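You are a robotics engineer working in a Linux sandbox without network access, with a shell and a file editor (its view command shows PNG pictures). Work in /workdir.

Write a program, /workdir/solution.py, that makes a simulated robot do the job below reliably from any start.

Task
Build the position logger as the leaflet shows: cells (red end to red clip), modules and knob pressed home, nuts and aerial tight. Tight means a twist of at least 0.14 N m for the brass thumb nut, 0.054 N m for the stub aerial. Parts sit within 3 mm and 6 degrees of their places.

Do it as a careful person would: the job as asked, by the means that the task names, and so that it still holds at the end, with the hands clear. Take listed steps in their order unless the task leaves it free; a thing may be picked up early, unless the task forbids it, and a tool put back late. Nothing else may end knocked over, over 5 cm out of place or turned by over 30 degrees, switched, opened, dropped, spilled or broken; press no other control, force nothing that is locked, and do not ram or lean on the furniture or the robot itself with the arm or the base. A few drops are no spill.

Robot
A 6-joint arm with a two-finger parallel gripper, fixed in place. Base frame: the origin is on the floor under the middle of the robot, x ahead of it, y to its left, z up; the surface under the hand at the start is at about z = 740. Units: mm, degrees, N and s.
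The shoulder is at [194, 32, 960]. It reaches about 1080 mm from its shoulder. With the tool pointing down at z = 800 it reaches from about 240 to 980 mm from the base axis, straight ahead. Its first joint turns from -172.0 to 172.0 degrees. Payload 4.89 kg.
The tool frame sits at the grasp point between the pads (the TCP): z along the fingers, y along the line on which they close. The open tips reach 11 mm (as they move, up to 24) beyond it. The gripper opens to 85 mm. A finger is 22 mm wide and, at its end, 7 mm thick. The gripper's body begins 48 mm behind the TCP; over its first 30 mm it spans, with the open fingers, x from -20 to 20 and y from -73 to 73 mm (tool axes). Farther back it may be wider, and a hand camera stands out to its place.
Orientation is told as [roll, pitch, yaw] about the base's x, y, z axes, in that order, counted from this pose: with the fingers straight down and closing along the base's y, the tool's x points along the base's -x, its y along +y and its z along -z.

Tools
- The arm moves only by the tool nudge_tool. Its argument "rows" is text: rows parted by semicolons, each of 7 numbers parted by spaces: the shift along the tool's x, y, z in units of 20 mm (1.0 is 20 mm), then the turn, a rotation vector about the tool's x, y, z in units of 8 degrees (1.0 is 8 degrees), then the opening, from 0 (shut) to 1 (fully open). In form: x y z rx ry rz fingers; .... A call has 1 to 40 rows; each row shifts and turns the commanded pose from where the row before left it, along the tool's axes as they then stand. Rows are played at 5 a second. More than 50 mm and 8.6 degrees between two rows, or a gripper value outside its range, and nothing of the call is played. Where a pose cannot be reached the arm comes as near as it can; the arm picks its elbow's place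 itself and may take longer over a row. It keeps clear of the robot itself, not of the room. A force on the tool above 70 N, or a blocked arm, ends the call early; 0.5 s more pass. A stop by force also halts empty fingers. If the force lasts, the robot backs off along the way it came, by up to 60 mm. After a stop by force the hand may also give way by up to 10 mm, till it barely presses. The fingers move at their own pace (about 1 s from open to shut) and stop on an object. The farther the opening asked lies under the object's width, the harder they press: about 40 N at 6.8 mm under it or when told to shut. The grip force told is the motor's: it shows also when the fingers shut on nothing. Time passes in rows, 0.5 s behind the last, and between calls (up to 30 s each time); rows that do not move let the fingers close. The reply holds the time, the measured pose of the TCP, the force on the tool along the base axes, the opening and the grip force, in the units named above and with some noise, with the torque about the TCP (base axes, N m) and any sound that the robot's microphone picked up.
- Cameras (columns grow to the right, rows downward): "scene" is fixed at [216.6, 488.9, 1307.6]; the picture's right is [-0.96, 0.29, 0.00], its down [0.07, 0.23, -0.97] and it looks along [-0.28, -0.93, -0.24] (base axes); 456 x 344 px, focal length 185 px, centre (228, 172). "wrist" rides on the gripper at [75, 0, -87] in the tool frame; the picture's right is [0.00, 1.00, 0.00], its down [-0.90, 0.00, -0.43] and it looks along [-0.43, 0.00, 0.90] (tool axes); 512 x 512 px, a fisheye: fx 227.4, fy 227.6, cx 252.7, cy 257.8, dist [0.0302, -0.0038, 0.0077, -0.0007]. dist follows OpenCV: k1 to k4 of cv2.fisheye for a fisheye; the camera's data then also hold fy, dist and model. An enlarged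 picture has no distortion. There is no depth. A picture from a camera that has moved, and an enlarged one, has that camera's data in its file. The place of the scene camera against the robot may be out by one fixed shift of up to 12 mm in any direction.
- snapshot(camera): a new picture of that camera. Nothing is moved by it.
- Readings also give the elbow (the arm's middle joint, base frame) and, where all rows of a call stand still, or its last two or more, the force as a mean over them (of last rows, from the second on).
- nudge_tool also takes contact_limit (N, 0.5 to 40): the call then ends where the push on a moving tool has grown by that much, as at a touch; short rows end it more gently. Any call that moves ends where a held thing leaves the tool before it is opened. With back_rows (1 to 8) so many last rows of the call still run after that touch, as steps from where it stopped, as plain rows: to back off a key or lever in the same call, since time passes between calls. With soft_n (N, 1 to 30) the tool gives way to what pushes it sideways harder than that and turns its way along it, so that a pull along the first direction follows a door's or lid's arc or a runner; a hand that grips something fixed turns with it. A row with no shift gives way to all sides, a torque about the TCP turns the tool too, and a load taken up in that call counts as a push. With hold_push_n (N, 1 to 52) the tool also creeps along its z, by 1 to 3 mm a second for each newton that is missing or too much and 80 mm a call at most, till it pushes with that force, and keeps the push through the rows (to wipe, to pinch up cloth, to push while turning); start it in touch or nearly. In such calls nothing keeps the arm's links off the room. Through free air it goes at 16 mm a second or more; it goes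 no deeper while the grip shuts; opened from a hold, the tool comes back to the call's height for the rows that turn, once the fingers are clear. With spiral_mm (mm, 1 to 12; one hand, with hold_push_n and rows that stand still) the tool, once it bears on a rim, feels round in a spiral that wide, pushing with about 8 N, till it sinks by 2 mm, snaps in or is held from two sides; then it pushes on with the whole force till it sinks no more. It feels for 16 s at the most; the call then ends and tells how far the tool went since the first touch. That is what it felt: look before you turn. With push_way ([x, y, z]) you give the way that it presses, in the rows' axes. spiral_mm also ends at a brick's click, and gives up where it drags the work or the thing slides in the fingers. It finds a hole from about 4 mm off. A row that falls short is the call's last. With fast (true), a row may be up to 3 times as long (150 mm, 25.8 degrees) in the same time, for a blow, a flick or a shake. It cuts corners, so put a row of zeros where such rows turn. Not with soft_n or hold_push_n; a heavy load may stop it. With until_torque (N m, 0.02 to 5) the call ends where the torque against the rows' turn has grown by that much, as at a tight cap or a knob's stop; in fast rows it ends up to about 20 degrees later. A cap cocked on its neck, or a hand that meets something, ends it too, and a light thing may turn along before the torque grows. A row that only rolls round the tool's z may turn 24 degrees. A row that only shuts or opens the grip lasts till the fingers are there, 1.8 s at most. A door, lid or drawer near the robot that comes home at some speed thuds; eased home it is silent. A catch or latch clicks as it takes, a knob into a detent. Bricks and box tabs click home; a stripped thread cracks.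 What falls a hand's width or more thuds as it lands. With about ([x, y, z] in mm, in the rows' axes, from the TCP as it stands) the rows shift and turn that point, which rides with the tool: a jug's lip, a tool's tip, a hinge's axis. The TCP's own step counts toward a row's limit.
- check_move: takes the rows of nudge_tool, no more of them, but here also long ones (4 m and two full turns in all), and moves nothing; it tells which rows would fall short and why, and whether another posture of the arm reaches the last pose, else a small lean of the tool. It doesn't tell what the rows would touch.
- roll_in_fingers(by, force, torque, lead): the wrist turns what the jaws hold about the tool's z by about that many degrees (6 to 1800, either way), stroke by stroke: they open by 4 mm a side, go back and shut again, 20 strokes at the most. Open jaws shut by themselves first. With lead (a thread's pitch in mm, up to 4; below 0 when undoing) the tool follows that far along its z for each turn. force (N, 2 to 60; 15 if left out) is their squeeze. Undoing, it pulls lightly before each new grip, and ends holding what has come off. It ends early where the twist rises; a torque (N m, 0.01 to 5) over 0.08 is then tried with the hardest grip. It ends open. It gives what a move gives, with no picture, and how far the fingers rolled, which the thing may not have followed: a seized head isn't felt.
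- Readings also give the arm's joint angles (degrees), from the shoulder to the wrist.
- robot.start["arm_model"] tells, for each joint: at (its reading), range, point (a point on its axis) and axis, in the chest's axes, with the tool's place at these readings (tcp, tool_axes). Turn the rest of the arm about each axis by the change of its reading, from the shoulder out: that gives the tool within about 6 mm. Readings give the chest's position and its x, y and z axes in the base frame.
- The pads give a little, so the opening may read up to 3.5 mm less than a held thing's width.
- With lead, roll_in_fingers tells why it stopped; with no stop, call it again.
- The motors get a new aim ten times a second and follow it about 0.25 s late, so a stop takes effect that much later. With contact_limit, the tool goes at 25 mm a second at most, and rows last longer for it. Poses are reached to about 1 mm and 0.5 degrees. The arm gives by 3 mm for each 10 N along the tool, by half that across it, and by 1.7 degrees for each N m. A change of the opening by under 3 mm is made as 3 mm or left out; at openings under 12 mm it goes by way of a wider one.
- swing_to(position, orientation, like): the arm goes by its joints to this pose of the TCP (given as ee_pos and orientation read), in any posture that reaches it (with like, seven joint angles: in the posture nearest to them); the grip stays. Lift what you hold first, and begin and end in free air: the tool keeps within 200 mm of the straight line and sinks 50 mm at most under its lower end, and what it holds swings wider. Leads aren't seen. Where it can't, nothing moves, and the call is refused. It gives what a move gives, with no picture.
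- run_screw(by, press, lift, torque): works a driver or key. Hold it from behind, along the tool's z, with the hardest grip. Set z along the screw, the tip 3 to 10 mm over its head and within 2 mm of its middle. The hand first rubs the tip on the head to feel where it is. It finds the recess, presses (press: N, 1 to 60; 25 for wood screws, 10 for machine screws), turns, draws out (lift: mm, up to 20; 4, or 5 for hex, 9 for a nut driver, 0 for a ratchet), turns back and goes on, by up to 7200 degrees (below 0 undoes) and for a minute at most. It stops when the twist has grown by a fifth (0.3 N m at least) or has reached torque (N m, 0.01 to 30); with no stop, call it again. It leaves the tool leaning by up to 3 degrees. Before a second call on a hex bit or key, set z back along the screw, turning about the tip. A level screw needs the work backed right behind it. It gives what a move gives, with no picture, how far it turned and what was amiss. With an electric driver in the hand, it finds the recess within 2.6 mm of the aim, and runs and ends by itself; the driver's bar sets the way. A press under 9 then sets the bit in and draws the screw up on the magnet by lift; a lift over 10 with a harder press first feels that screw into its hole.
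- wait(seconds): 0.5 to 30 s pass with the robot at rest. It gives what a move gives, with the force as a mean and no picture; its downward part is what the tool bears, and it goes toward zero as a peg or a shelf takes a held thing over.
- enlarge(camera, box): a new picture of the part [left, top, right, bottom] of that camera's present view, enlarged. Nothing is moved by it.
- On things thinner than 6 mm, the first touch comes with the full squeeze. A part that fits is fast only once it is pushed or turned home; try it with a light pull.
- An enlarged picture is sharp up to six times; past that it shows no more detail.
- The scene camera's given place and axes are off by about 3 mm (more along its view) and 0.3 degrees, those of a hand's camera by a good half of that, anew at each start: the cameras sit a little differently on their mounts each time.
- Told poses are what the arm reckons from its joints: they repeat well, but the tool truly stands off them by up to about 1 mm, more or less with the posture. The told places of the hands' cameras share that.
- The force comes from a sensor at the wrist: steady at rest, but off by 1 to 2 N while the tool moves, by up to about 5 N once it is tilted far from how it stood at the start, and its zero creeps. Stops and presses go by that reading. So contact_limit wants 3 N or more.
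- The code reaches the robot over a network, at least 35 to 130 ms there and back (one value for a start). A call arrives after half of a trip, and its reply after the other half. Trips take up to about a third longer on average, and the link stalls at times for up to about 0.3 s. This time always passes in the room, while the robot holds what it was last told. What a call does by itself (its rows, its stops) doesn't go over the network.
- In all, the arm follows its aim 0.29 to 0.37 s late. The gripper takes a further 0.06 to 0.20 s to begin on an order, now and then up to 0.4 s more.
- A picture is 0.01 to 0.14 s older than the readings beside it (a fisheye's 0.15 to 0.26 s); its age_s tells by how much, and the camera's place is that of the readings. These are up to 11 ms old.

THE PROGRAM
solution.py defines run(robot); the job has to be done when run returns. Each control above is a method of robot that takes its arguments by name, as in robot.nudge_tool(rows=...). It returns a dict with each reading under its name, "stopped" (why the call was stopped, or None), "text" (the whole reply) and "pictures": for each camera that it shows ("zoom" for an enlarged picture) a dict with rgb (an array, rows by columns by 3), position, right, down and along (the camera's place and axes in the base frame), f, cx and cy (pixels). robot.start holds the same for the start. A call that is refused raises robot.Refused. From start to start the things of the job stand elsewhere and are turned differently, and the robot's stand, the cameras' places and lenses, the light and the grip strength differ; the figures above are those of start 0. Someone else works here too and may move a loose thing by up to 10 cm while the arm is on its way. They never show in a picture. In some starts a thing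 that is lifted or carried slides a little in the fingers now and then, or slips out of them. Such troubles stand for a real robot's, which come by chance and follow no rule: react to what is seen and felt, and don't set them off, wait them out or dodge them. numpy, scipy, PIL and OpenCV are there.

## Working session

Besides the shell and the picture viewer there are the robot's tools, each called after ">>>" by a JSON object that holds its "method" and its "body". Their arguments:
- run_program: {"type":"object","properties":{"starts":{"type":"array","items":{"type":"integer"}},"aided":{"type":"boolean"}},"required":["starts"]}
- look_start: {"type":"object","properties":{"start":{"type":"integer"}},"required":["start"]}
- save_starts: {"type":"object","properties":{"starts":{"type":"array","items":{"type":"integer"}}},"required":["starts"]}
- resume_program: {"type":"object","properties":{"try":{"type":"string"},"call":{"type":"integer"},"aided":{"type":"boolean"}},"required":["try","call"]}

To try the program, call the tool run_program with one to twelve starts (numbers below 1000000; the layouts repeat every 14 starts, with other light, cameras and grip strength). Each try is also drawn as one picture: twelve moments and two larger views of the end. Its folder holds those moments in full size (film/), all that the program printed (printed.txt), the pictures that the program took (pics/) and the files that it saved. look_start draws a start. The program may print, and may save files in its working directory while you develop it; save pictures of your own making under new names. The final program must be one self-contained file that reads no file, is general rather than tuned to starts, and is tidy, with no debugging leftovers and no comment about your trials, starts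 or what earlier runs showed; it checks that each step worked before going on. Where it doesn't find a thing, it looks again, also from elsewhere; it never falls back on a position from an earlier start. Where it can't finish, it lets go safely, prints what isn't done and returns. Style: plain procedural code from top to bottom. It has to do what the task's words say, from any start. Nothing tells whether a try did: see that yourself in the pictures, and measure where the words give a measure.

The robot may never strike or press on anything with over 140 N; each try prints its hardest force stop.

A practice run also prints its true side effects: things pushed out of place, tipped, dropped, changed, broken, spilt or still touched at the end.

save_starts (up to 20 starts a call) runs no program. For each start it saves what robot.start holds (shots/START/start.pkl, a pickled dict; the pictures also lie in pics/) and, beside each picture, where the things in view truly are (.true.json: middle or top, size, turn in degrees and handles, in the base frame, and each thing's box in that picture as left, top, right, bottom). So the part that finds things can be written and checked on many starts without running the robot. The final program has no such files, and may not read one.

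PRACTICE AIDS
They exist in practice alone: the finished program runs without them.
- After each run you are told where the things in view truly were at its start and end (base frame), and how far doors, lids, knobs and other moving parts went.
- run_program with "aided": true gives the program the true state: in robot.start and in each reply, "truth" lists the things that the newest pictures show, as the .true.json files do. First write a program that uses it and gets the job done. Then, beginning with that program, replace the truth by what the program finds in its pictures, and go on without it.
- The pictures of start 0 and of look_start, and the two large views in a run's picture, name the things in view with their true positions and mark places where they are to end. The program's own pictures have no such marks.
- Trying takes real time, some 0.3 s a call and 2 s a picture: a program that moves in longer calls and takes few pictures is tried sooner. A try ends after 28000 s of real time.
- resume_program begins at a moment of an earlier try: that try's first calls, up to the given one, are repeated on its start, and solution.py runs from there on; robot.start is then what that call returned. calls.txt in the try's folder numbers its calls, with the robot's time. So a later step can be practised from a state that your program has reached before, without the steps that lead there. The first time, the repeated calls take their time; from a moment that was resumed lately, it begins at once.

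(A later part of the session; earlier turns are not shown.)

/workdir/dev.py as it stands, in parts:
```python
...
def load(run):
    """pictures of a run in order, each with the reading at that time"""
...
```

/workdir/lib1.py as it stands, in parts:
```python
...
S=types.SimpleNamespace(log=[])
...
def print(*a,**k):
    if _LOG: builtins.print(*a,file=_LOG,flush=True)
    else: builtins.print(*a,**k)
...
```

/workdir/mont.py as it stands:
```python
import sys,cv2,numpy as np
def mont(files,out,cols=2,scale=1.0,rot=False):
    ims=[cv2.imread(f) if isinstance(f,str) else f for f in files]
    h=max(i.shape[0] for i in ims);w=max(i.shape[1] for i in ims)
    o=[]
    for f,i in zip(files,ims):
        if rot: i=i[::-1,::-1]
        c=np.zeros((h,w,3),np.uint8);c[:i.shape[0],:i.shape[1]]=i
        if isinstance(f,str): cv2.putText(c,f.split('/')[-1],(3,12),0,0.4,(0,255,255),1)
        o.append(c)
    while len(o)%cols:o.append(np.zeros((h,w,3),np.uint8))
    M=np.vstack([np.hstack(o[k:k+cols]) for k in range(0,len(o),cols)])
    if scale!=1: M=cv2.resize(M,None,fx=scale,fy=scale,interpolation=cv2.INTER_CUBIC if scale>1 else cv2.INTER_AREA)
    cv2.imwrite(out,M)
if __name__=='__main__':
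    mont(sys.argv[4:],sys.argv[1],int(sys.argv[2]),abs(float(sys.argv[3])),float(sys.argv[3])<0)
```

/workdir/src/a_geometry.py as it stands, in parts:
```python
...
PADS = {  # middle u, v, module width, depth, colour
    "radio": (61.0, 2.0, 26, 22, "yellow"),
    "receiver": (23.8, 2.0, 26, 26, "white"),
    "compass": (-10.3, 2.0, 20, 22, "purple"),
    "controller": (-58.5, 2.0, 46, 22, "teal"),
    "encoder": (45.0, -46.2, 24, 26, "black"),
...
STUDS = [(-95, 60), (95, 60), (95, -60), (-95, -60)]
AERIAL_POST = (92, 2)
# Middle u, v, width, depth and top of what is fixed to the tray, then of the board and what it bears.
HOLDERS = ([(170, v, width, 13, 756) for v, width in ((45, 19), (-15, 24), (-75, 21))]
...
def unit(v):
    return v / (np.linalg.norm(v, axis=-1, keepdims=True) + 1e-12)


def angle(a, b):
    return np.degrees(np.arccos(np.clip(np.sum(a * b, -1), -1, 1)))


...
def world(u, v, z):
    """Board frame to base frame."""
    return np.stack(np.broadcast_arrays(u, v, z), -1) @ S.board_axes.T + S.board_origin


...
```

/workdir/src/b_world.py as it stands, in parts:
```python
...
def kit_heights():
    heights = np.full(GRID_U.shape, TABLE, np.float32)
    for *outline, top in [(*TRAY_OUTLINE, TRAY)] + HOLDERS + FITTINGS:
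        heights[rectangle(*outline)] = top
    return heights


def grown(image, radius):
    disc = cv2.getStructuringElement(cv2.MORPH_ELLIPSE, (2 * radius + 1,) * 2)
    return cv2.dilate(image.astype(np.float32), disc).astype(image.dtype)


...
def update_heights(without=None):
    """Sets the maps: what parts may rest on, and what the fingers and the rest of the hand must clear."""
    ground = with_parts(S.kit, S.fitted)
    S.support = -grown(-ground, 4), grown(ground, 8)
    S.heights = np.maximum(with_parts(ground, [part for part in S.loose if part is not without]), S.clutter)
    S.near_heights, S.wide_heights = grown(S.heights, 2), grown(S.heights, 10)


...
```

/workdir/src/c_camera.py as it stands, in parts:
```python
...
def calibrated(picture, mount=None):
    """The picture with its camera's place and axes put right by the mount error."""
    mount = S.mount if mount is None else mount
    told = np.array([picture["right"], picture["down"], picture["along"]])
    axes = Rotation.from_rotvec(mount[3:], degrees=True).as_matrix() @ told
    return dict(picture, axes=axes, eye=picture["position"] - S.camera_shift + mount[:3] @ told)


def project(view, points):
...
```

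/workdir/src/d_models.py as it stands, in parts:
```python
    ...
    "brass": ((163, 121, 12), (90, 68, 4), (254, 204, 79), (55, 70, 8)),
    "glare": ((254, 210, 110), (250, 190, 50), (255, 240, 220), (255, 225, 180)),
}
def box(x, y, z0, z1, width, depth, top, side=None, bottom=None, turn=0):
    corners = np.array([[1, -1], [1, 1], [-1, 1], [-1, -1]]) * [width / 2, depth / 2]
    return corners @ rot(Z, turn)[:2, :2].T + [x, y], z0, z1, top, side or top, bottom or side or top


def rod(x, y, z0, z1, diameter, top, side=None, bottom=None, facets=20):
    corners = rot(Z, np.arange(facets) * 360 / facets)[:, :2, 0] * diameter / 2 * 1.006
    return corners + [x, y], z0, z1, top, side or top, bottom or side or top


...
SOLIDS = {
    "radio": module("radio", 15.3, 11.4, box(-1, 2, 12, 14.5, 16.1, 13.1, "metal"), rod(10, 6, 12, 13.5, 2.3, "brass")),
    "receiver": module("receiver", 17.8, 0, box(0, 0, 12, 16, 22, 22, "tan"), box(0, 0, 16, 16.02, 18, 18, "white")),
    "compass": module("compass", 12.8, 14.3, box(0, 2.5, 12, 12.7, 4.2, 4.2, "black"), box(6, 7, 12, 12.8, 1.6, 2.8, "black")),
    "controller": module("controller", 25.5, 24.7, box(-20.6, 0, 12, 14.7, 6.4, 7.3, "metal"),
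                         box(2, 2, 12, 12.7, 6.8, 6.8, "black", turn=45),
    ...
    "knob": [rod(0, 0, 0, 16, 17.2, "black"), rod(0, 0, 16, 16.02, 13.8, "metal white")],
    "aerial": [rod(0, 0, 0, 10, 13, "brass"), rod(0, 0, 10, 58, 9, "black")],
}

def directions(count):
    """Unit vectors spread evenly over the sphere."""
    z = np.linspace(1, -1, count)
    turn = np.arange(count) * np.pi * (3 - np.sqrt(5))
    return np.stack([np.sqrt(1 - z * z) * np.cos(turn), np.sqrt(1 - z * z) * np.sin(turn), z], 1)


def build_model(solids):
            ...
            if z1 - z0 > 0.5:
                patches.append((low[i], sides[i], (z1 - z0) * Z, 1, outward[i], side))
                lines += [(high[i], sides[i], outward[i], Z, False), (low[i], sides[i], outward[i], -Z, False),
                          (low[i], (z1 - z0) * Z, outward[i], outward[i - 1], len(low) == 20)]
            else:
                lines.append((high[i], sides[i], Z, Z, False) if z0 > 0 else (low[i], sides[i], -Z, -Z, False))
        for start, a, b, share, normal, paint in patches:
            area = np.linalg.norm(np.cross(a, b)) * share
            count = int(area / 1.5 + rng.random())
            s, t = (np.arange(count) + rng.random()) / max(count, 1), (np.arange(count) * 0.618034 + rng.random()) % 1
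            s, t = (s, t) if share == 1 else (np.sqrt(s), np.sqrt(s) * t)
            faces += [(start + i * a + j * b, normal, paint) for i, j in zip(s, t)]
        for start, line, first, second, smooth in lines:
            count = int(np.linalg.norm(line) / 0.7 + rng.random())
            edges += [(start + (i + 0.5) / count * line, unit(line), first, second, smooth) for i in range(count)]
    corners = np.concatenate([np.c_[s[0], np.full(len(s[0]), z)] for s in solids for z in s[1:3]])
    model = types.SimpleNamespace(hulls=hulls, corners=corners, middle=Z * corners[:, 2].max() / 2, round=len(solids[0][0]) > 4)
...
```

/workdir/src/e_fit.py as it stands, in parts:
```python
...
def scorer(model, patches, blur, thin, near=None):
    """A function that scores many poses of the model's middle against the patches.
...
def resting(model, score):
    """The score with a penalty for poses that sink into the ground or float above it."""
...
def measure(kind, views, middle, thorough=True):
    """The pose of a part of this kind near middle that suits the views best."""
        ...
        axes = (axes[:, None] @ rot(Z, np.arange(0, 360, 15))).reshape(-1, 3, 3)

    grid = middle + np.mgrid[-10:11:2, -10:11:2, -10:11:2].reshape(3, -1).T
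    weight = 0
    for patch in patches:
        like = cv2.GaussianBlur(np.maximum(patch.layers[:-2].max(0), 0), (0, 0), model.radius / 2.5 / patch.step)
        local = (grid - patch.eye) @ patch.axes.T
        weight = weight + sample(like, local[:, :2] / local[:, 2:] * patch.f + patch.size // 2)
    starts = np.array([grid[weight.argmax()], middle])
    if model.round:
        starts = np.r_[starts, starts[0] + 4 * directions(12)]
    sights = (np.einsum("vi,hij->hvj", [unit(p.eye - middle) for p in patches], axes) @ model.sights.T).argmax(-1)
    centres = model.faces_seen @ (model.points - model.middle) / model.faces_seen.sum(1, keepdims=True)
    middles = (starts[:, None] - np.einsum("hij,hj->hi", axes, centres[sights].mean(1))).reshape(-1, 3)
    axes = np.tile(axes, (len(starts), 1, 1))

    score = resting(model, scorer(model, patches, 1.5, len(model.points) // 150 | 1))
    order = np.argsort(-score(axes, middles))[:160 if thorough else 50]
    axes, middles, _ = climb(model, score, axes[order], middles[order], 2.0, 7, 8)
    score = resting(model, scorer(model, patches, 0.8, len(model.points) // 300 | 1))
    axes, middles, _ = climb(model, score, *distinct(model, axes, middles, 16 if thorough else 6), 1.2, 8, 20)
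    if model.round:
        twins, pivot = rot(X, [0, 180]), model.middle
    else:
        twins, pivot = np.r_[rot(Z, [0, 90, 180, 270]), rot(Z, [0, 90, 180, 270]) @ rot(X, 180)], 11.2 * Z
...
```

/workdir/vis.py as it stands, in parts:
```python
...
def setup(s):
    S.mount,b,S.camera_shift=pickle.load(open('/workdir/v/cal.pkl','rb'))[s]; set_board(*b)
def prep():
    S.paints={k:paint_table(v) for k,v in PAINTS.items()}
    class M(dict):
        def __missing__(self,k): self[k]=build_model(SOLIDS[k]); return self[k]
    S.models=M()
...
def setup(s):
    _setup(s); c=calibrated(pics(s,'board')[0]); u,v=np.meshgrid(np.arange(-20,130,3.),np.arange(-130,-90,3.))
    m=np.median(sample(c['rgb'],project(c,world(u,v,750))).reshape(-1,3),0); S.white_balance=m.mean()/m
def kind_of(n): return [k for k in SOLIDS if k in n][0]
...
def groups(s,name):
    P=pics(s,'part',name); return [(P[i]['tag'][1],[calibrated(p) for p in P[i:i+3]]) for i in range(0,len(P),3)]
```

View /workdir/v/a.png

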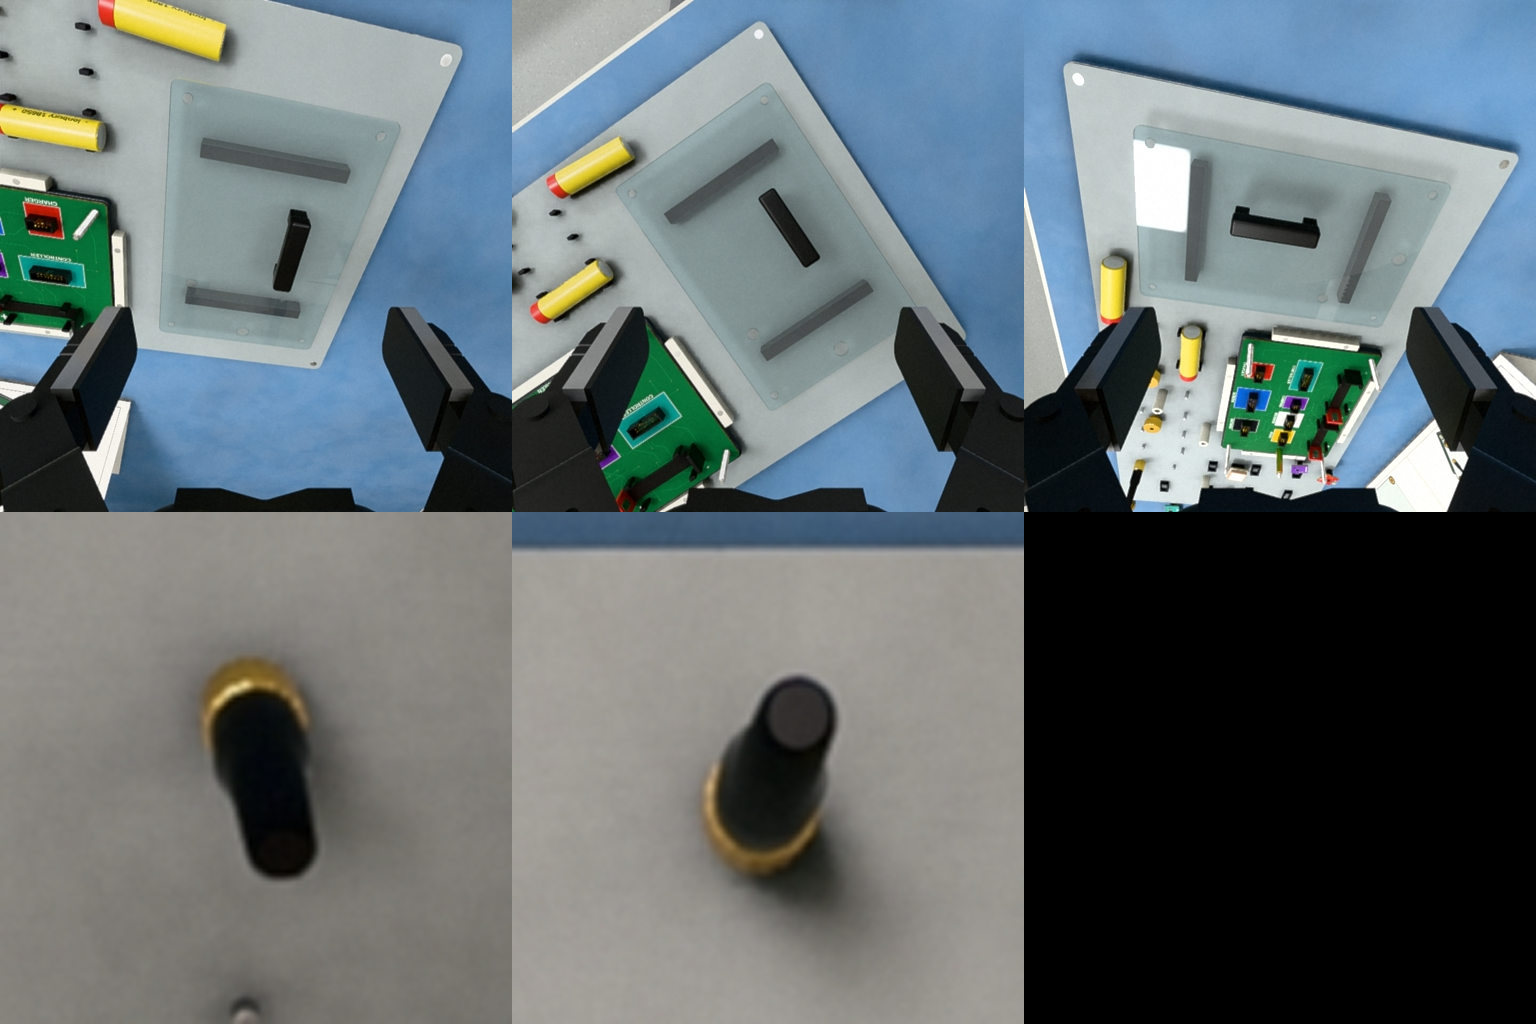

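```bash
cd /workdir; cat t11.py; python - <<'E'
from vis import *
P,log=load(8)
o=[]
for p in P:
    px=None
    c=dict(p,axes=np.array([p['right'],p['down'],p['along']]),eye=np.array(p['position']))
    S.mount=np.zeros(6)
    setup(0)
    q=project(c,world(180,-173,779))
    print(p['file'][-14:],q.round(),p['f'], np.linalg.norm(c['eye']-world(180,-173,779)).round(), angle(-c['axes'][2],Z).round())
E
ls runs/009_start0/pics runs/010_start0/pics runs/013_start0/pics | grep png | tr '\n' ' '
```

```text
from vis import *
import sys
def params(sol):
    c=sol[0]; return np.array([*c.mean(0),sol[1],sol[2],*np.ptp(c,axis=0)])
for name in sys.argv[1].split(','):
    m=S.models[name]; sols=SOLIDS[name]; P0=np.array([params(s) for s in sols]); E=m.edges
    # owner of each edge sample
    own=np.zeros(len(E),int); best=np.full(len(E),9.)
    for i,(n,l) in enumerate(m.hulls):
        d=np.sort(E@n.T-l,1); e=abs(d[:,-1])+abs(d[:,-2])+0.001*(d[:,-1]>1e-6)*100; own[e<best-1e-6]=i; best=np.minimum(best,e)
    p=P0[own]; loc=np.c_[(E[:,:2]-p[:,:2])/p[:,4:],(E[:,2]-p[:,2])/(p[:,3]-p[:,2])]
    dE=np.zeros((len(E),3,6)); dE[:,0,0]=dE[:,1,1]=1; dE[:,2,2]=1-loc[:,2]; dE[:,2,3]=loc[:,2]; dE[:,0,4]=loc[:,0]; dE[:,1,5]=loc[:,1]
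    thin=(p[:,3]-p[:,2])<0.1; dE[thin,2,2]=0; dE[thin,2,3]=1
    R=[r for r in pickle.load(open(f'v/fit_{name}.pkl','rb')) if r[2].edge>0.4 and (m.round or abs((heading(r[2].axes[:,0])-r[1]['yaw']+180)%360-180)<10)]
    obs=[];last=None;zs=[]
    for j,(s,t,q) in enumerate(R):
        if s!=last: setup(s); G=groups(s,name); last=s
        for v in [g[1] for g in G if g[0]==t][0]:
            k=np.flatnonzero(visible(m,unit(v['eye']-q.middle)@q.axes)[1]>0.3)
            W=E[k]@q.axes.T+q.origin; n=unit(np.cross(m.tangents[k]@q.axes.T,W-v['eye'])); st=np.linspace(-.9,.9,37)
            pr=sample(np.log(cv2.GaussianBlur(v['rgb'].astype(np.float32),(0,0),0.8)+60),project(v,W[:,None]+st[:,None]*n[:,None]))
            g=np.linalg.norm(pr[:,2:]-pr[:,:-2],axis=-1); a=g.argmax(1); ok=(g.max(1)>0.03)&(a>0)&(a<34)
            obs.append((j,k[ok],st[1:-1][a][ok],n[ok]@q.axes))
    NS=P0.size; A=[];b=[]
    for j,k,d,n in obs:
        M=np.zeros((len(k),NS+6*len(R))); M[:,NS+6*j:NS+6*j+6]=np.c_[n,np.cross(E[k],n)/15]
        for c in range(6): M[np.arange(len(k)),own[k]*6+c]=(dE[k,:,c]*n).sum(1)
        A.append(M);b.append(d)
    A=np.concatenate(A);b=np.concatenate(b); x=np.zeros(A.shape[1]); pri=np.full(A.shape[1],1.); pri[[0,1,3]]=1e6
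    for it in range(12):
        w=1/(1+((A@x-b)/0.15)**2)**2; x=np.linalg.solve((A.T*w)@A+np.diag(pri),A.T@(w*b))
    print(name); 
    for i,s_ in enumerate(sols): print('  ',s_[3][:5].ljust(5),(P0[i]+x[6*i:6*i+6]).round(1),x[6*i:6*i+6].round(1))
    z=[q.origin[2]+x[NS+6*j+2]-S2[2]-t['foot_top_z'][0] for j,(s,t,q) in enumerate(R) if t['tilt']==0 and q.axes[2,2]>.9 for S2 in [pickle.load(open('v/cal.pkl','rb'))[s][1]]]
    if z: print('   origin above ground',np.mean(z).round(2),np.std(z).round(2))
s/002_zoom.png [-104.  -89.] 481.2 347.0 0.0
s/005_zoom.png [  5. 494.] 481.2 410.0 30.0
s/007_zoom.png [-342. -178.] 481.2 266.0 35.0
s/010_zoom.png [-503.   31.] 481.2 483.0 0.0
s/012_zoom.png [136. 585.] 481.2 594.0 35.0
s/015_zoom.png [-772.   20.] 481.2 446.0 35.0
s/017_zoom.png [-625. -377.] 1323.8 165.0 55.0
s/019_zoom.png [-1303. -1454.] 1323.8 151.0 55.0
s/022_zoom.png [253. 276.] 1323.8 228.0 55.0
s/024_zoom.png [-1600.   512.] 1910.0 335.0 55.0
s/035_zoom.png [-230. 1171.] 1226.6 396.0 26.0
s/040_zoom.png [-304. 1427.] 1226.6 383.0 26.0
s/053_zoom.png [-438.  564.] 1226.6 241.0 26.0
s/058_zoom.png [-464.  602.] 1226.6 238.0 25.0
s/070_zoom.png [-1213.   573.] 1226.6 317.0 25.0
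s/075_zoom.png [-1249.   600.] 1226.6 315.0 25.0
s/087_zoom.png [-766. 1184.] 1226.6 447.0 25.0
s/092_zoom.png [-785. 1214.] 1226.6 445.0 25.0
099_zoom.png 104_zoom.png 108_zoom.png 109_wrist.png 117_zoom.png 127_zoom.png 129_zoom.png 132_zoom.png 135_zoom.png 144_zoom.png 147_zoom.png 150_zoom.png 152_zoom.png 130_zoom.png 210_zoom.png 214_zoom.png 218_zoom.png 223_zoom.png 225_zoom.png 
```

```bash
cd /workdir; python - <<'E'
from vis import *
P,log=load(8)
p=P[8]; im=cv2.resize(p['rgb'][:,:,::-1],None,fx=1.6,fy=1.6,interpolation=cv2.INTER_CUBIC)
setup(0); c=calibrated(p); r=c['axes'][0]
for z in range(750,812,5):
    q=project(c,world(180,-173,z))*1.6
    for k in (-6.5,6.5):
        q=project(c,world(180,-173,z)+k*r*1.3)*1.6; cv2.circle(im,(int(q[0]),int(q[1])),2,(255,0,255),-1)
    cv2.putText(im,str(z-750),(int(q[0])+10,int(q[1])+4),0,.5,(0,0,255))
o=[im[100:720,200:620]]
for f in ('runs/013_start0/pics/218_zoom.png','runs/013_start0/pics/223_zoom.png','runs/009_start0/pics/108_zoom.png'): o.append(cv2.imread(f))
mont(o,'v/a.png',4)
E
```

```text
[ WARN:0@0.408] global loadsave.cpp:275 findDecoder imread_('runs/013_start0/pics/218_zoom.png'): can't open/read file: check file path/integrity
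[ WARN:0@0.408] global loadsave.cpp:275 findDecoder imread_('runs/013_start0/pics/223_zoom.png'): can't open/read file: check file path/integrity
Traceback (most recent call last):
  File "<stdin>", line 12, in <module>
  File "/workdir/mont.py", line 4, in mont
    h=max(i.shape[0] for i in ims);w=max(i.shape[1] for i in ims)
  File "/workdir/mont.py", line 4, in <genexpr>
    h=max(i.shape[0] for i in ims);w=max(i.shape[1] for i in ims)
          ^^^^^^^
AttributeError: 'NoneType' object has no attribute 'shape'
```

View /workdir/v/a.png

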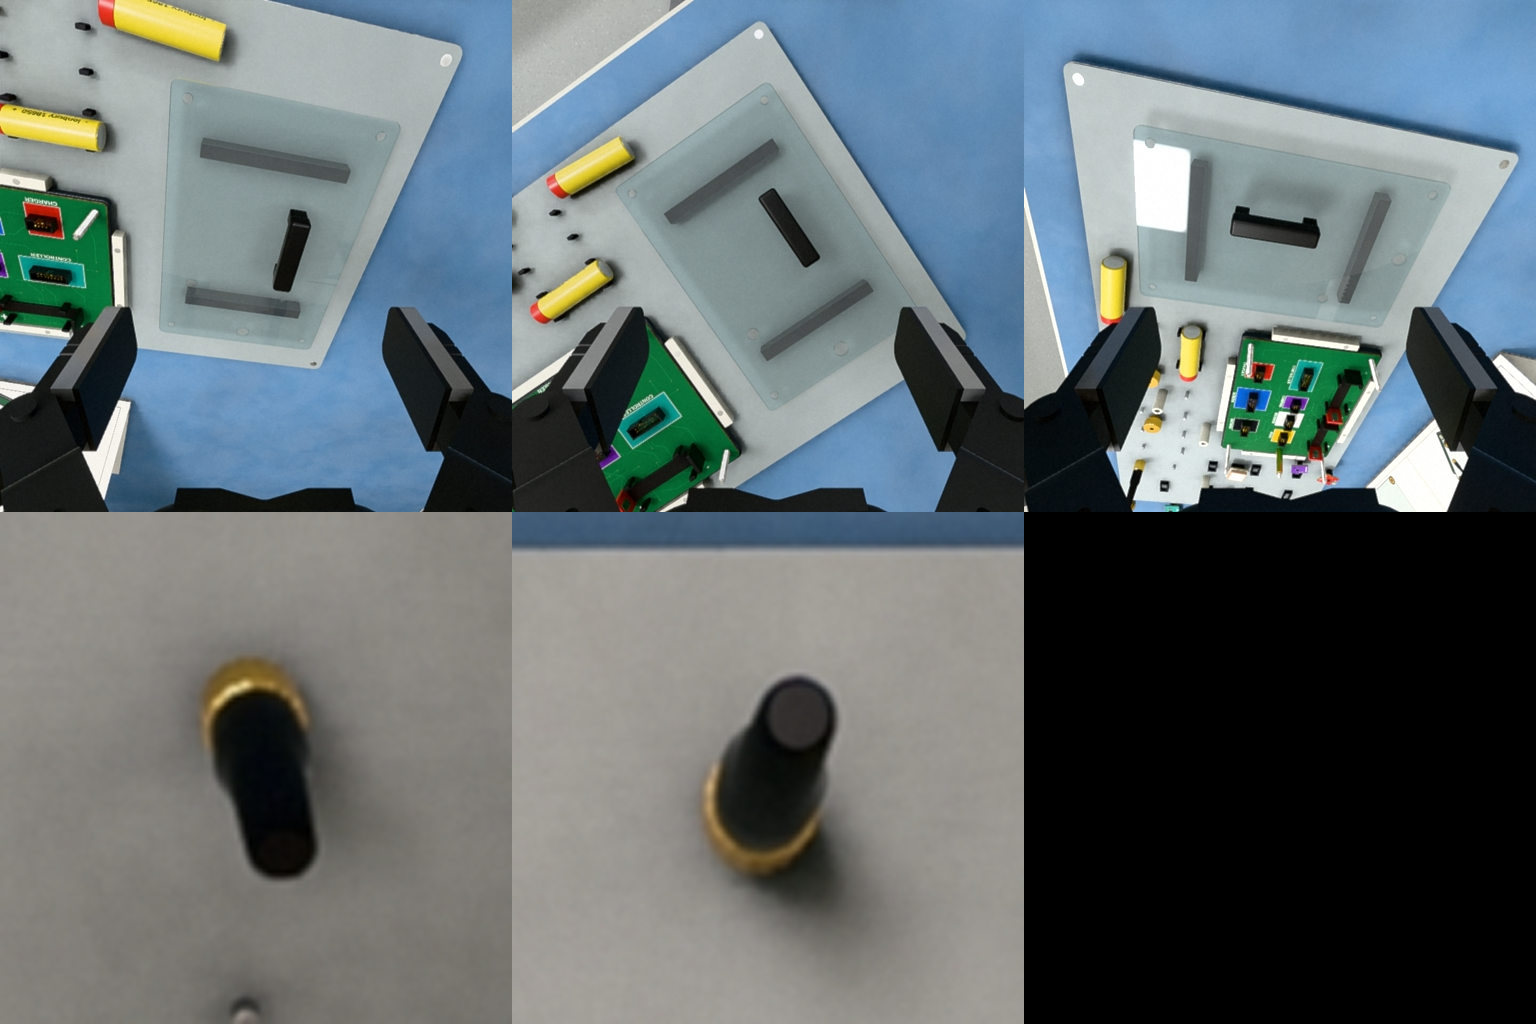

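```bash
cd /workdir; python - <<'E'
from vis import *
P,log=load(8)
p=P[8]; im=cv2.resize(p['rgb'][:,:,::-1],None,fx=1.6,fy=1.6,interpolation=cv2.INTER_CUBIC)
setup(0); c=calibrated(p); r=c['axes'][0]
for z in range(750,812,5):
    for k in (-10,10):
        q=project(c,world(180,-173,z)+k*r)*1.6; cv2.circle(im,(int(q[0]),int(q[1])),2,(255,0,255),-1)
    cv2.putText(im,str(z-750),(int(q[0])+10,int(q[1])+4),0,.5,(0,0,255))
o=[im[150:700,200:620]]
for f in glob.glob('runs/0*_start0/pics/218_zoom.png')[:1]+['runs/009_start0/pics/108_zoom.png']: o.append(cv2.imread(f))
mont(o,'v/a.png',3)
E
```

```text
(no output)
```

View /workdir/v/a.png

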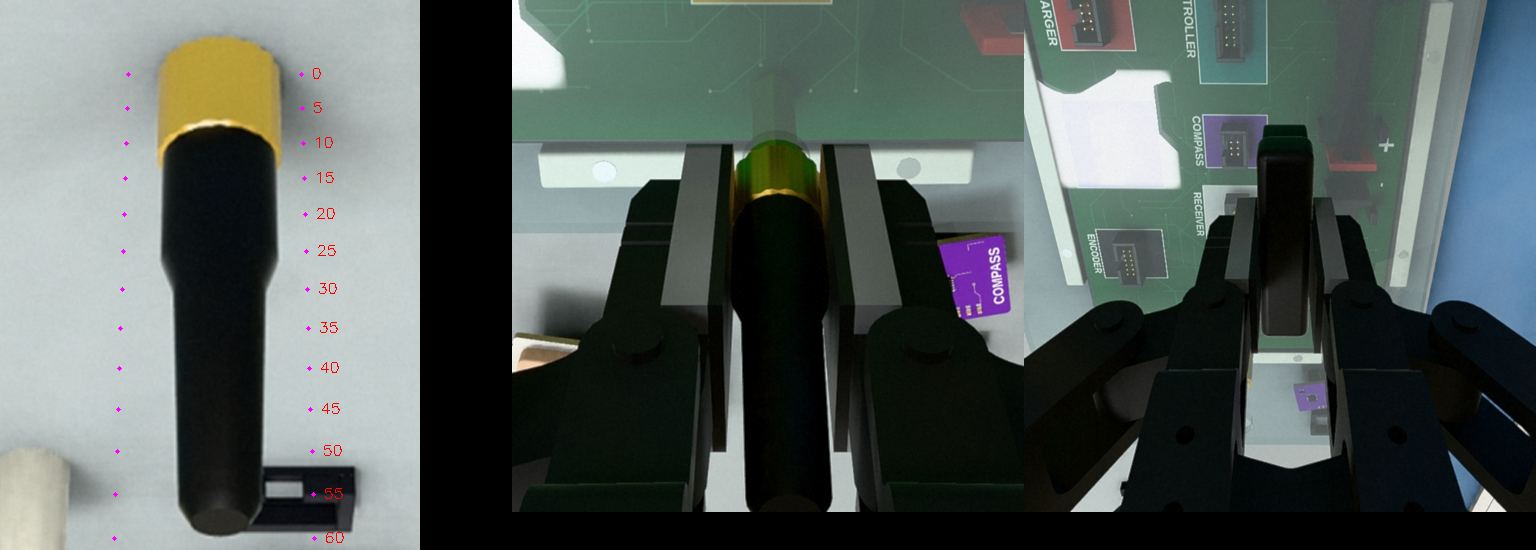

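```bash
cd /workdir; mv src/f_survey.py src/g_survey.py; python - <<'E'
s=open('src/d_models.py').read()
s=s.replace('''    "aerial": [rod(0, 0, 0, 10, 13, "brass"), rod(0, 0, 10, 58, 9, "black")],
''','''    "aerial": [rod(0, 0, 0, 12, 13.5, "brass glare", "brass"), rod(0, 0, 12, 27, 12.5, "black"), rod(0, 0, 27, 57, 9, "black")],
    "handle": [box(0, 0, 13, 25, 54, 12, "black"), box(-22, 0, 3, 13, 9, 11, "black"), box(22, 0, 3, 13, 9, 11, "black")],
    "cover": [box(0, 0, 0, 3, 210, 140, "clear"), box(*HANDLE, 13, 25, 54, 12, "black"),
              rod(*AERIAL_POST, 3, 3.02, 11, "clear"), rod(*PADS["encoder"][:2], 3, 3.02, 9, "clear"),
              *(rod(u, v, 3, 3.02, 6, "clear") for u, v in STUDS)],
''')
s=s.replace('''            count = int(area / 1.5 + rng.random())''','''            count = int(area / (1.5 if paint != "clear" else 12) + rng.random())''')
s=s.replace('''    "glare": ((254''','''    "clear": ((120, 135, 138), (150, 150, 150), (60, 65, 68), (70, 120, 90)),
    "glare": ((254''')
open('src/d_models.py','w').write(s)
s=open('src/a_geometry.py').read()
s=s.replace("AERIAL_POST = (92, 2)\n","AERIAL_POST, HANDLE = (92, 2), (-7, 20)\n")
open('src/a_geometry.py','w').write(s)
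s=open('src/b_world.py').read()
s=s.replace("-grown(-ground, 4)","-grown(-ground, 5)")
open('src/b_world.py','w').write(s)
s=open('src/e_fit.py').read()
old=s[s.index("    starts = np.array([grid[weight.argmax()], middle])"):s.index("    score = resting(model, scorer(model, patches, 1.5")]
new='''    starts = np.array([grid[weight.argmax()], middle])
    if model.round:
        starts = np.r_[starts, starts[0] + 4 * directions(12), starts[0] + model.radius / 2 * directions(8)]
    sights = (np.einsum("vi,hij->hvj", [unit(p.eye - middle) for p in patches], axes) @ model.sights.T).argmax(-1)
    centres = model.faces_seen @ (model.points - model.middle) / model.faces_seen.sum(1, keepdims=True)
    middles = (starts[:, None] - np.einsum("hij,hj->hi", axes, centres[sights].mean(1))).reshape(-1, 3)
    axes = np.tile(axes, (len(starts), 1, 1))

'''
s=s.replace(old,new)
open('src/e_fit.py','w').write(s)
s=open('vis.py').read()
s=s.replace("prep()\n_setup","prep()\nS.kit=kit_heights();S.fitted=[];S.loose=[];S.clutter=S.kit*0;update_heights()\n_setup")
open('vis.py','w').write(s)
E
cat > t15.py <<'E'
from vis import *
import sys
rng=np.random.default_rng(0)
K=[k for k in SOLIDS if k!='cover']
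for k in K: S.models[k]
for s in [int(a) for a in sys.argv[1:]]:
    setup(s)
    for t,V in groups(s,''):
        if 'cover' in t['name']: continue
        t0=time.time(); mid=np.array(t['centre'])+rng.normal(size=3)*3
        P=sorted([measure(k,V,mid,False) for k in K],key=lambda p:-p.score)
        r=[p for p in P if p.kind==kind_of(t['name'])][0]
        print(s,r.kind,'t%d'%t['tilt'],'OK ' if P[0] is r else 'BAD','%.0f c%.2f e%.2f d%.1f'%(r.score,r.colour,r.edge,np.linalg.norm(r.middle-t['centre'])),'|',' '.join('%s %.0f c%.2f e%.2f'%(p.kind,p.score,p.colour,p.edge) for p in P[:3] if p is not r),'%.1fs'%(time.time()-t0))
E
(python t15.py 2 > v/o1.txt &  python t15.py 9 > v/o2.txt; wait); cat v/o1.txt v/o2.txt
```

```text
2 screen t37 OK  981 c0.43 e0.66 d0.7 | compass 180 c0.15 e0.45 radio 107 c-0.25 e0.40 5.5s
2 controller t51 OK  882 c1.48 e0.43 d0.8 | radio 82 c0.08 e0.30 charger 58 c0.45 e0.28 5.1s
2 charger t71 OK  374 c0.48 e0.54 d0.5 | compass 154 c0.08 e0.40 radio -10 c-0.25 e0.29 4.5s
2 encoder t109 OK  419 c0.37 e0.45 d0.3 | compass -47 c-0.33 e0.25 knob -76 c-0.22 e0.21 4.6s
2 compass t0 OK  601 c0.76 e0.62 d0.8 | pillar -86 c0.07 e0.23 knob -222 c-0.88 e0.35 5.4s
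2 pillar t0 OK  316 c1.17 e0.61 d0.8 | knob -239 c-0.60 e0.10 compass -297 c-1.58 e0.16 4.3s
2 nut t0 OK  707 c2.24 e0.51 d0.6 | pillar -190 c-0.14 e0.17 compass -309 c-1.72 e0.22 5.0s
2 pillar t0 OK  307 c1.18 e0.59 d0.7 | knob -231 c-0.70 e0.14 charger -322 c-1.29 e0.15 6.0s
2 pillar t0 OK  359 c1.54 e0.61 d0.7 | knob -199 c-0.53 e0.14 nut -341 c-1.17 e0.17 5.3s
2 cell t5 OK  705 c0.29 e0.63 d0.4 | pillar -114 c-0.03 e0.15 nut -199 c-0.71 e0.21 5.2s
2 nut t90 OK  606 c1.81 e0.50 d0.8 | knob -277 c-1.70 e0.36 pillar -313 c-1.86 e0.27 5.1s
2 cell t5 OK  637 c0.28 e0.58 d1.3 | pillar -74 c-0.33 e0.22 radio -211 c-1.26 e0.31 5.9s
2 nut t90 OK  556 c1.60 e0.48 d0.7 | pillar -254 c-1.80 e0.23 radio -324 c-0.74 e0.16 6.0s
2 receiver t0 OK  1456 c1.86 e0.65 d0.7 | pillar 161 c0.75 e0.31 radio 103 c-0.35 e0.42 5.5s
2 pillar t0 OK  351 c1.53 e0.60 d1.1 | knob -211 c-0.58 e0.13 compass -321 c-1.51 e0.12 5.0s
2 nut t0 OK  655 c2.00 e0.51 d0.6 | radio -232 c-0.35 e0.16 pillar -293 c-1.93 e0.17 5.6s
2 radio t0 OK  1175 c1.54 e0.72 d0.7 | pillar 18 c0.16 e0.25 knob -147 c-0.49 e0.25 4.6s
9 controller t0 OK  1637 c1.98 e0.52 d1.1 | pillar -206 c-0.90 e0.16 compass -270 c-1.57 e0.24 4.5s
9 screen t0 OK  1634 c0.97 e0.72 d0.7 | knob 64 c0.21 e0.31 encoder -31 c0.71 e0.23 4.7s
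9 receiver t0 OK  1462 c1.93 e0.64 d0.8 | pillar 301 c1.37 e0.37 radio 165 c-0.04 e0.38 5.3s
9 encoder t109 OK  605 c0.83 e0.50 d0.4 | charger 159 c0.11 e0.39 compass 120 c0.18 e0.36 5.0s
9 knob t0 OK  540 c1.53 e0.54 d0.6 | pillar 9 c0.24 e0.20 compass -192 c-0.73 e0.24 5.2s
9 compass t0 OK  543 c0.51 e0.63 d0.5 | pillar -227 c-0.04 e0.08 knob -270 c-1.46 e0.40 5.1s
9 nut t0 OK  638 c2.03 e0.48 d1.0 | radio -156 c-0.36 e0.21 cell -158 c-0.21 e0.20 5.0s
9 nut t53 OK  604 c1.65 e0.50 d1.1 | pillar -28 c0.23 e0.20 knob -248 c-1.15 e0.23 3.8s
9 pillar t0 OK  307 c1.10 e0.61 d0.5 | knob -173 c-0.48 e0.15 aerial -219 c-0.15 e0.09 5.0s
9 nut t0 OK  665 c2.10 e0.49 d0.6 | pillar -83 c-0.04 e0.11 cell -98 c0.09 e0.23 4.7s
9 pillar t0 OK  363 c1.62 e0.59 d0.6 | knob -215 c-0.52 e0.11 radio -330 c-1.02 e0.13 4.4s
9 pillar t0 OK  383 c1.72 e0.61 d0.6 | knob -236 c-0.59 e0.10 radio -311 c-0.88 e0.11 5.3s
9 cell t5 OK  1965 c1.91 e0.63 d0.9 | pillar -71 c0.11 e0.08 nut -134 c-0.63 e0.25 4.0s
9 cell t11 OK  1794 c1.55 e0.70 d0.6 | pillar 70 c0.50 e0.22 aerial -114 c0.01 e0.09 5.4s
9 nut t0 OK  690 c2.17 e0.51 d0.7 | pillar -59 c0.08 e0.11 cell -189 c0.04 e0.24 4.8s
9 charger t0 OK  996 c1.87 e0.56 d1.3 | pillar -121 c-0.37 e0.15 knob -206 c-1.35 e0.42 5.3s
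9 pillar t0 OK  472 c1.87 e0.66 d0.8 | knob -161 c-0.44 e0.15 compass -349 c-1.90 e0.09 5.0s
9 radio t0 OK  1046 c1.37 e0.71 d1.3 | pillar 48 c0.15 e0.30 knob -130 c-0.57 e0.25 5.5s
```

```bash
cd /workdir; cat t4.py; grep -h -A3 -i "spiral\|snap\|left the" runs/0{08,09,10,13}_start0/out.txt | cut -c1-420 | head -40; python - <<'E'
import pickle
s=pickle.load(open('shots/0/start.pkl','rb')); print(s.keys()); print({k:v for k,v in s['pictures']['wrist'].items() if k!='rgb'})
E
```

```text
from vis import *
cal={}
for s in range(14):
    setup(s)
    B=pics(s,'board'); V=pics(s,'survey')
    sh=fit_board(B+[V[i] for i in (6,7,8,11,12)],True)
    r=S.debug[0]
    print(s,'%.2f'%sh,S.board,S.mount,'%.2f'%np.median(abs(r)),[ (len(a[2])) for a in S.debug[1]])
    cal[s]=(S.mount,S.board,S.camera_shift)
pickle.dump(cal,open('v/cal.pkl','wb'))
dict_keys(['stopped', 'text', 'time', 'ee_pos', 'orientation', 'ft_force', 'ft_torque', 'finger_gap', 'gripper_force', 'joint angles', 'elbow', 'chest position', 'chest axes', 'pictures', 'arm_model'])
{'position': array([ 247. , -523.1, 1089.6]), 'right': array([ 3.0e-04,  1.0e+00, -1.8e-03]), 'down': array([9.027e-01, 5.000e-04, 4.302e-01]), 'along': array([ 0.4302, -0.0018, -0.9027]), 'f': 227.4, 'cx': 252.7, 'cy': 257.8, 'fy': 227.6, 'dist': array([ 0.0302, -0.0038,  0.0077, -0.0007]), 'model': 'fisheye', 'age_s': 0.242}
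```

```bash
cd /workdir; grep -l -i leaflet runs/00[2-7]*/solution.py; ls runs/002_start1/pics runs/003_start1/pics | head -40; ls v | head -50
```

```text
runs/002_start1/pics:
000_scene.json
000_scene.png
000_wrist.json
000_wrist.png

runs/003_start1/pics:
000_scene.json
000_scene.png
000_wrist.json
000_wrist.png
003_wrist.json
003_wrist.png
005_zoom.json
005_zoom.png
008_wrist.json
008_wrist.png
009_zoom.json
009_zoom.png
010_zoom.json
010_zoom.png
a.png
all_scene.png
all_wrist.png
b.png
board_ortho.png
c.png
cal.pkl
cams5.pkl
colours.pkl
d0.pkl
d1.pkl
d10.pkl
d11.pkl
d12.pkl
d13.pkl
d2.pkl
d3.pkl
d4.pkl
d5.pkl
d6.pkl
d7.pkl
d8.pkl
d9.pkl
fit_cell.pkl
fit_charger.pkl
fit_compass.pkl
fit_controller.pkl
fit_encoder.pkl
fit_knob.pkl
fit_nut.pkl
fit_pillar.pkl
fit_radio.pkl
fit_receiver.pkl
fit_screen.pkl
o1.txt
o2.txt
```

```bash
cd /workdir; python - <<'E'
import pickle,glob
seen=set()
for r in (8,9,10,13):
    for f in glob.glob(f'runs/{r:03d}_*/log.pkl'):
        for name,kw,rep,*_ in pickle.load(open(f,'rb')):
            for l in rep['text'].split('\n'):
                k=''.join(c for c in l if not c.isdigit() and c not in '-.')[:60]
                if k not in seen: seen.add(k); print(name,[a for a in kw if a!='rows'],'|',l[:330],'| ST' if rep.get('stopped') and l[:20] in rep['stopped'] else '')
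E
python mont.py v/a.png 3 1 runs/003_start1/pics/005_zoom.png runs/003_start1/pics/009_zoom.png runs/003_start1/pics/010_zoom.png
```

```text
nudge_tool [] | time: 2.5 
nudge_tool [] | ee_pos: [579.9, -509.9, 909.1] 
nudge_tool [] | orientation: [-0.2, 25.5, -0.1] 
nudge_tool [] | ft_force: [0.2, -0.4, 0.5] 
nudge_tool [] | mean force: [0.37, -0.12, 0.49] 
nudge_tool [] | ft_torque: [0.04, 0.01, -0.04] 
nudge_tool [] | finger_gap: 85.1 
nudge_tool [] | gripper_force: 0.0 
nudge_tool [] | joint angles: [-48.8, 48.1, 0.0, 54.6, 85.4, 109.0, -45.8] 
nudge_tool [] | elbow: [273.9, -233.0, 1243.8] 
nudge_tool [] | joints allow a turn about the tool's z of: [220.0, -130.0] 
nudge_tool [] | chest position: [0.0, 0.0, 959.8] 
nudge_tool [] | chest axes: [[1.0, 0.0001, 0.0], [-0.0001, 1.0, 0.0], [0.0, 0.0, 1.0]] 
enlarge ['camera', 'box'] | 2.12 times; it has an f, cx and cy of its own 
nudge_tool ['contact_limit'] | stopped in row 23: the force on the tool changed by as much as was asked; the commanded pose now lies on the row's line, as far along as the tool got | ST
snapshot ['camera'] | taken 
roll_in_fingers ['by', 'lead', 'torque'] | fingers rolled: 720.0 
roll_in_fingers ['by', 'lead', 'torque'] | strokes: 6 
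roll_in_fingers ['by', 'lead', 'torque'] | stopped: the grip shut on nothing 
roll_in_fingers ['by', 'lead', 'torque'] | stopped: the jaws are shut, and hold nothing 
nudge_tool ['hold_push_n', 'spiral_mm'] | the tool went since the first touch: [1.5, -0.9, -3.0] 
nudge_tool ['hold_push_n', 'spiral_mm'] | stopped in row 4: it sank and bears again, or is held from two sides; the commanded pose is now the measured one | ST
roll_in_fingers ['by', 'lead', 'torque'] | stopped: the twist at the wrist rose to the torque asked for 
```

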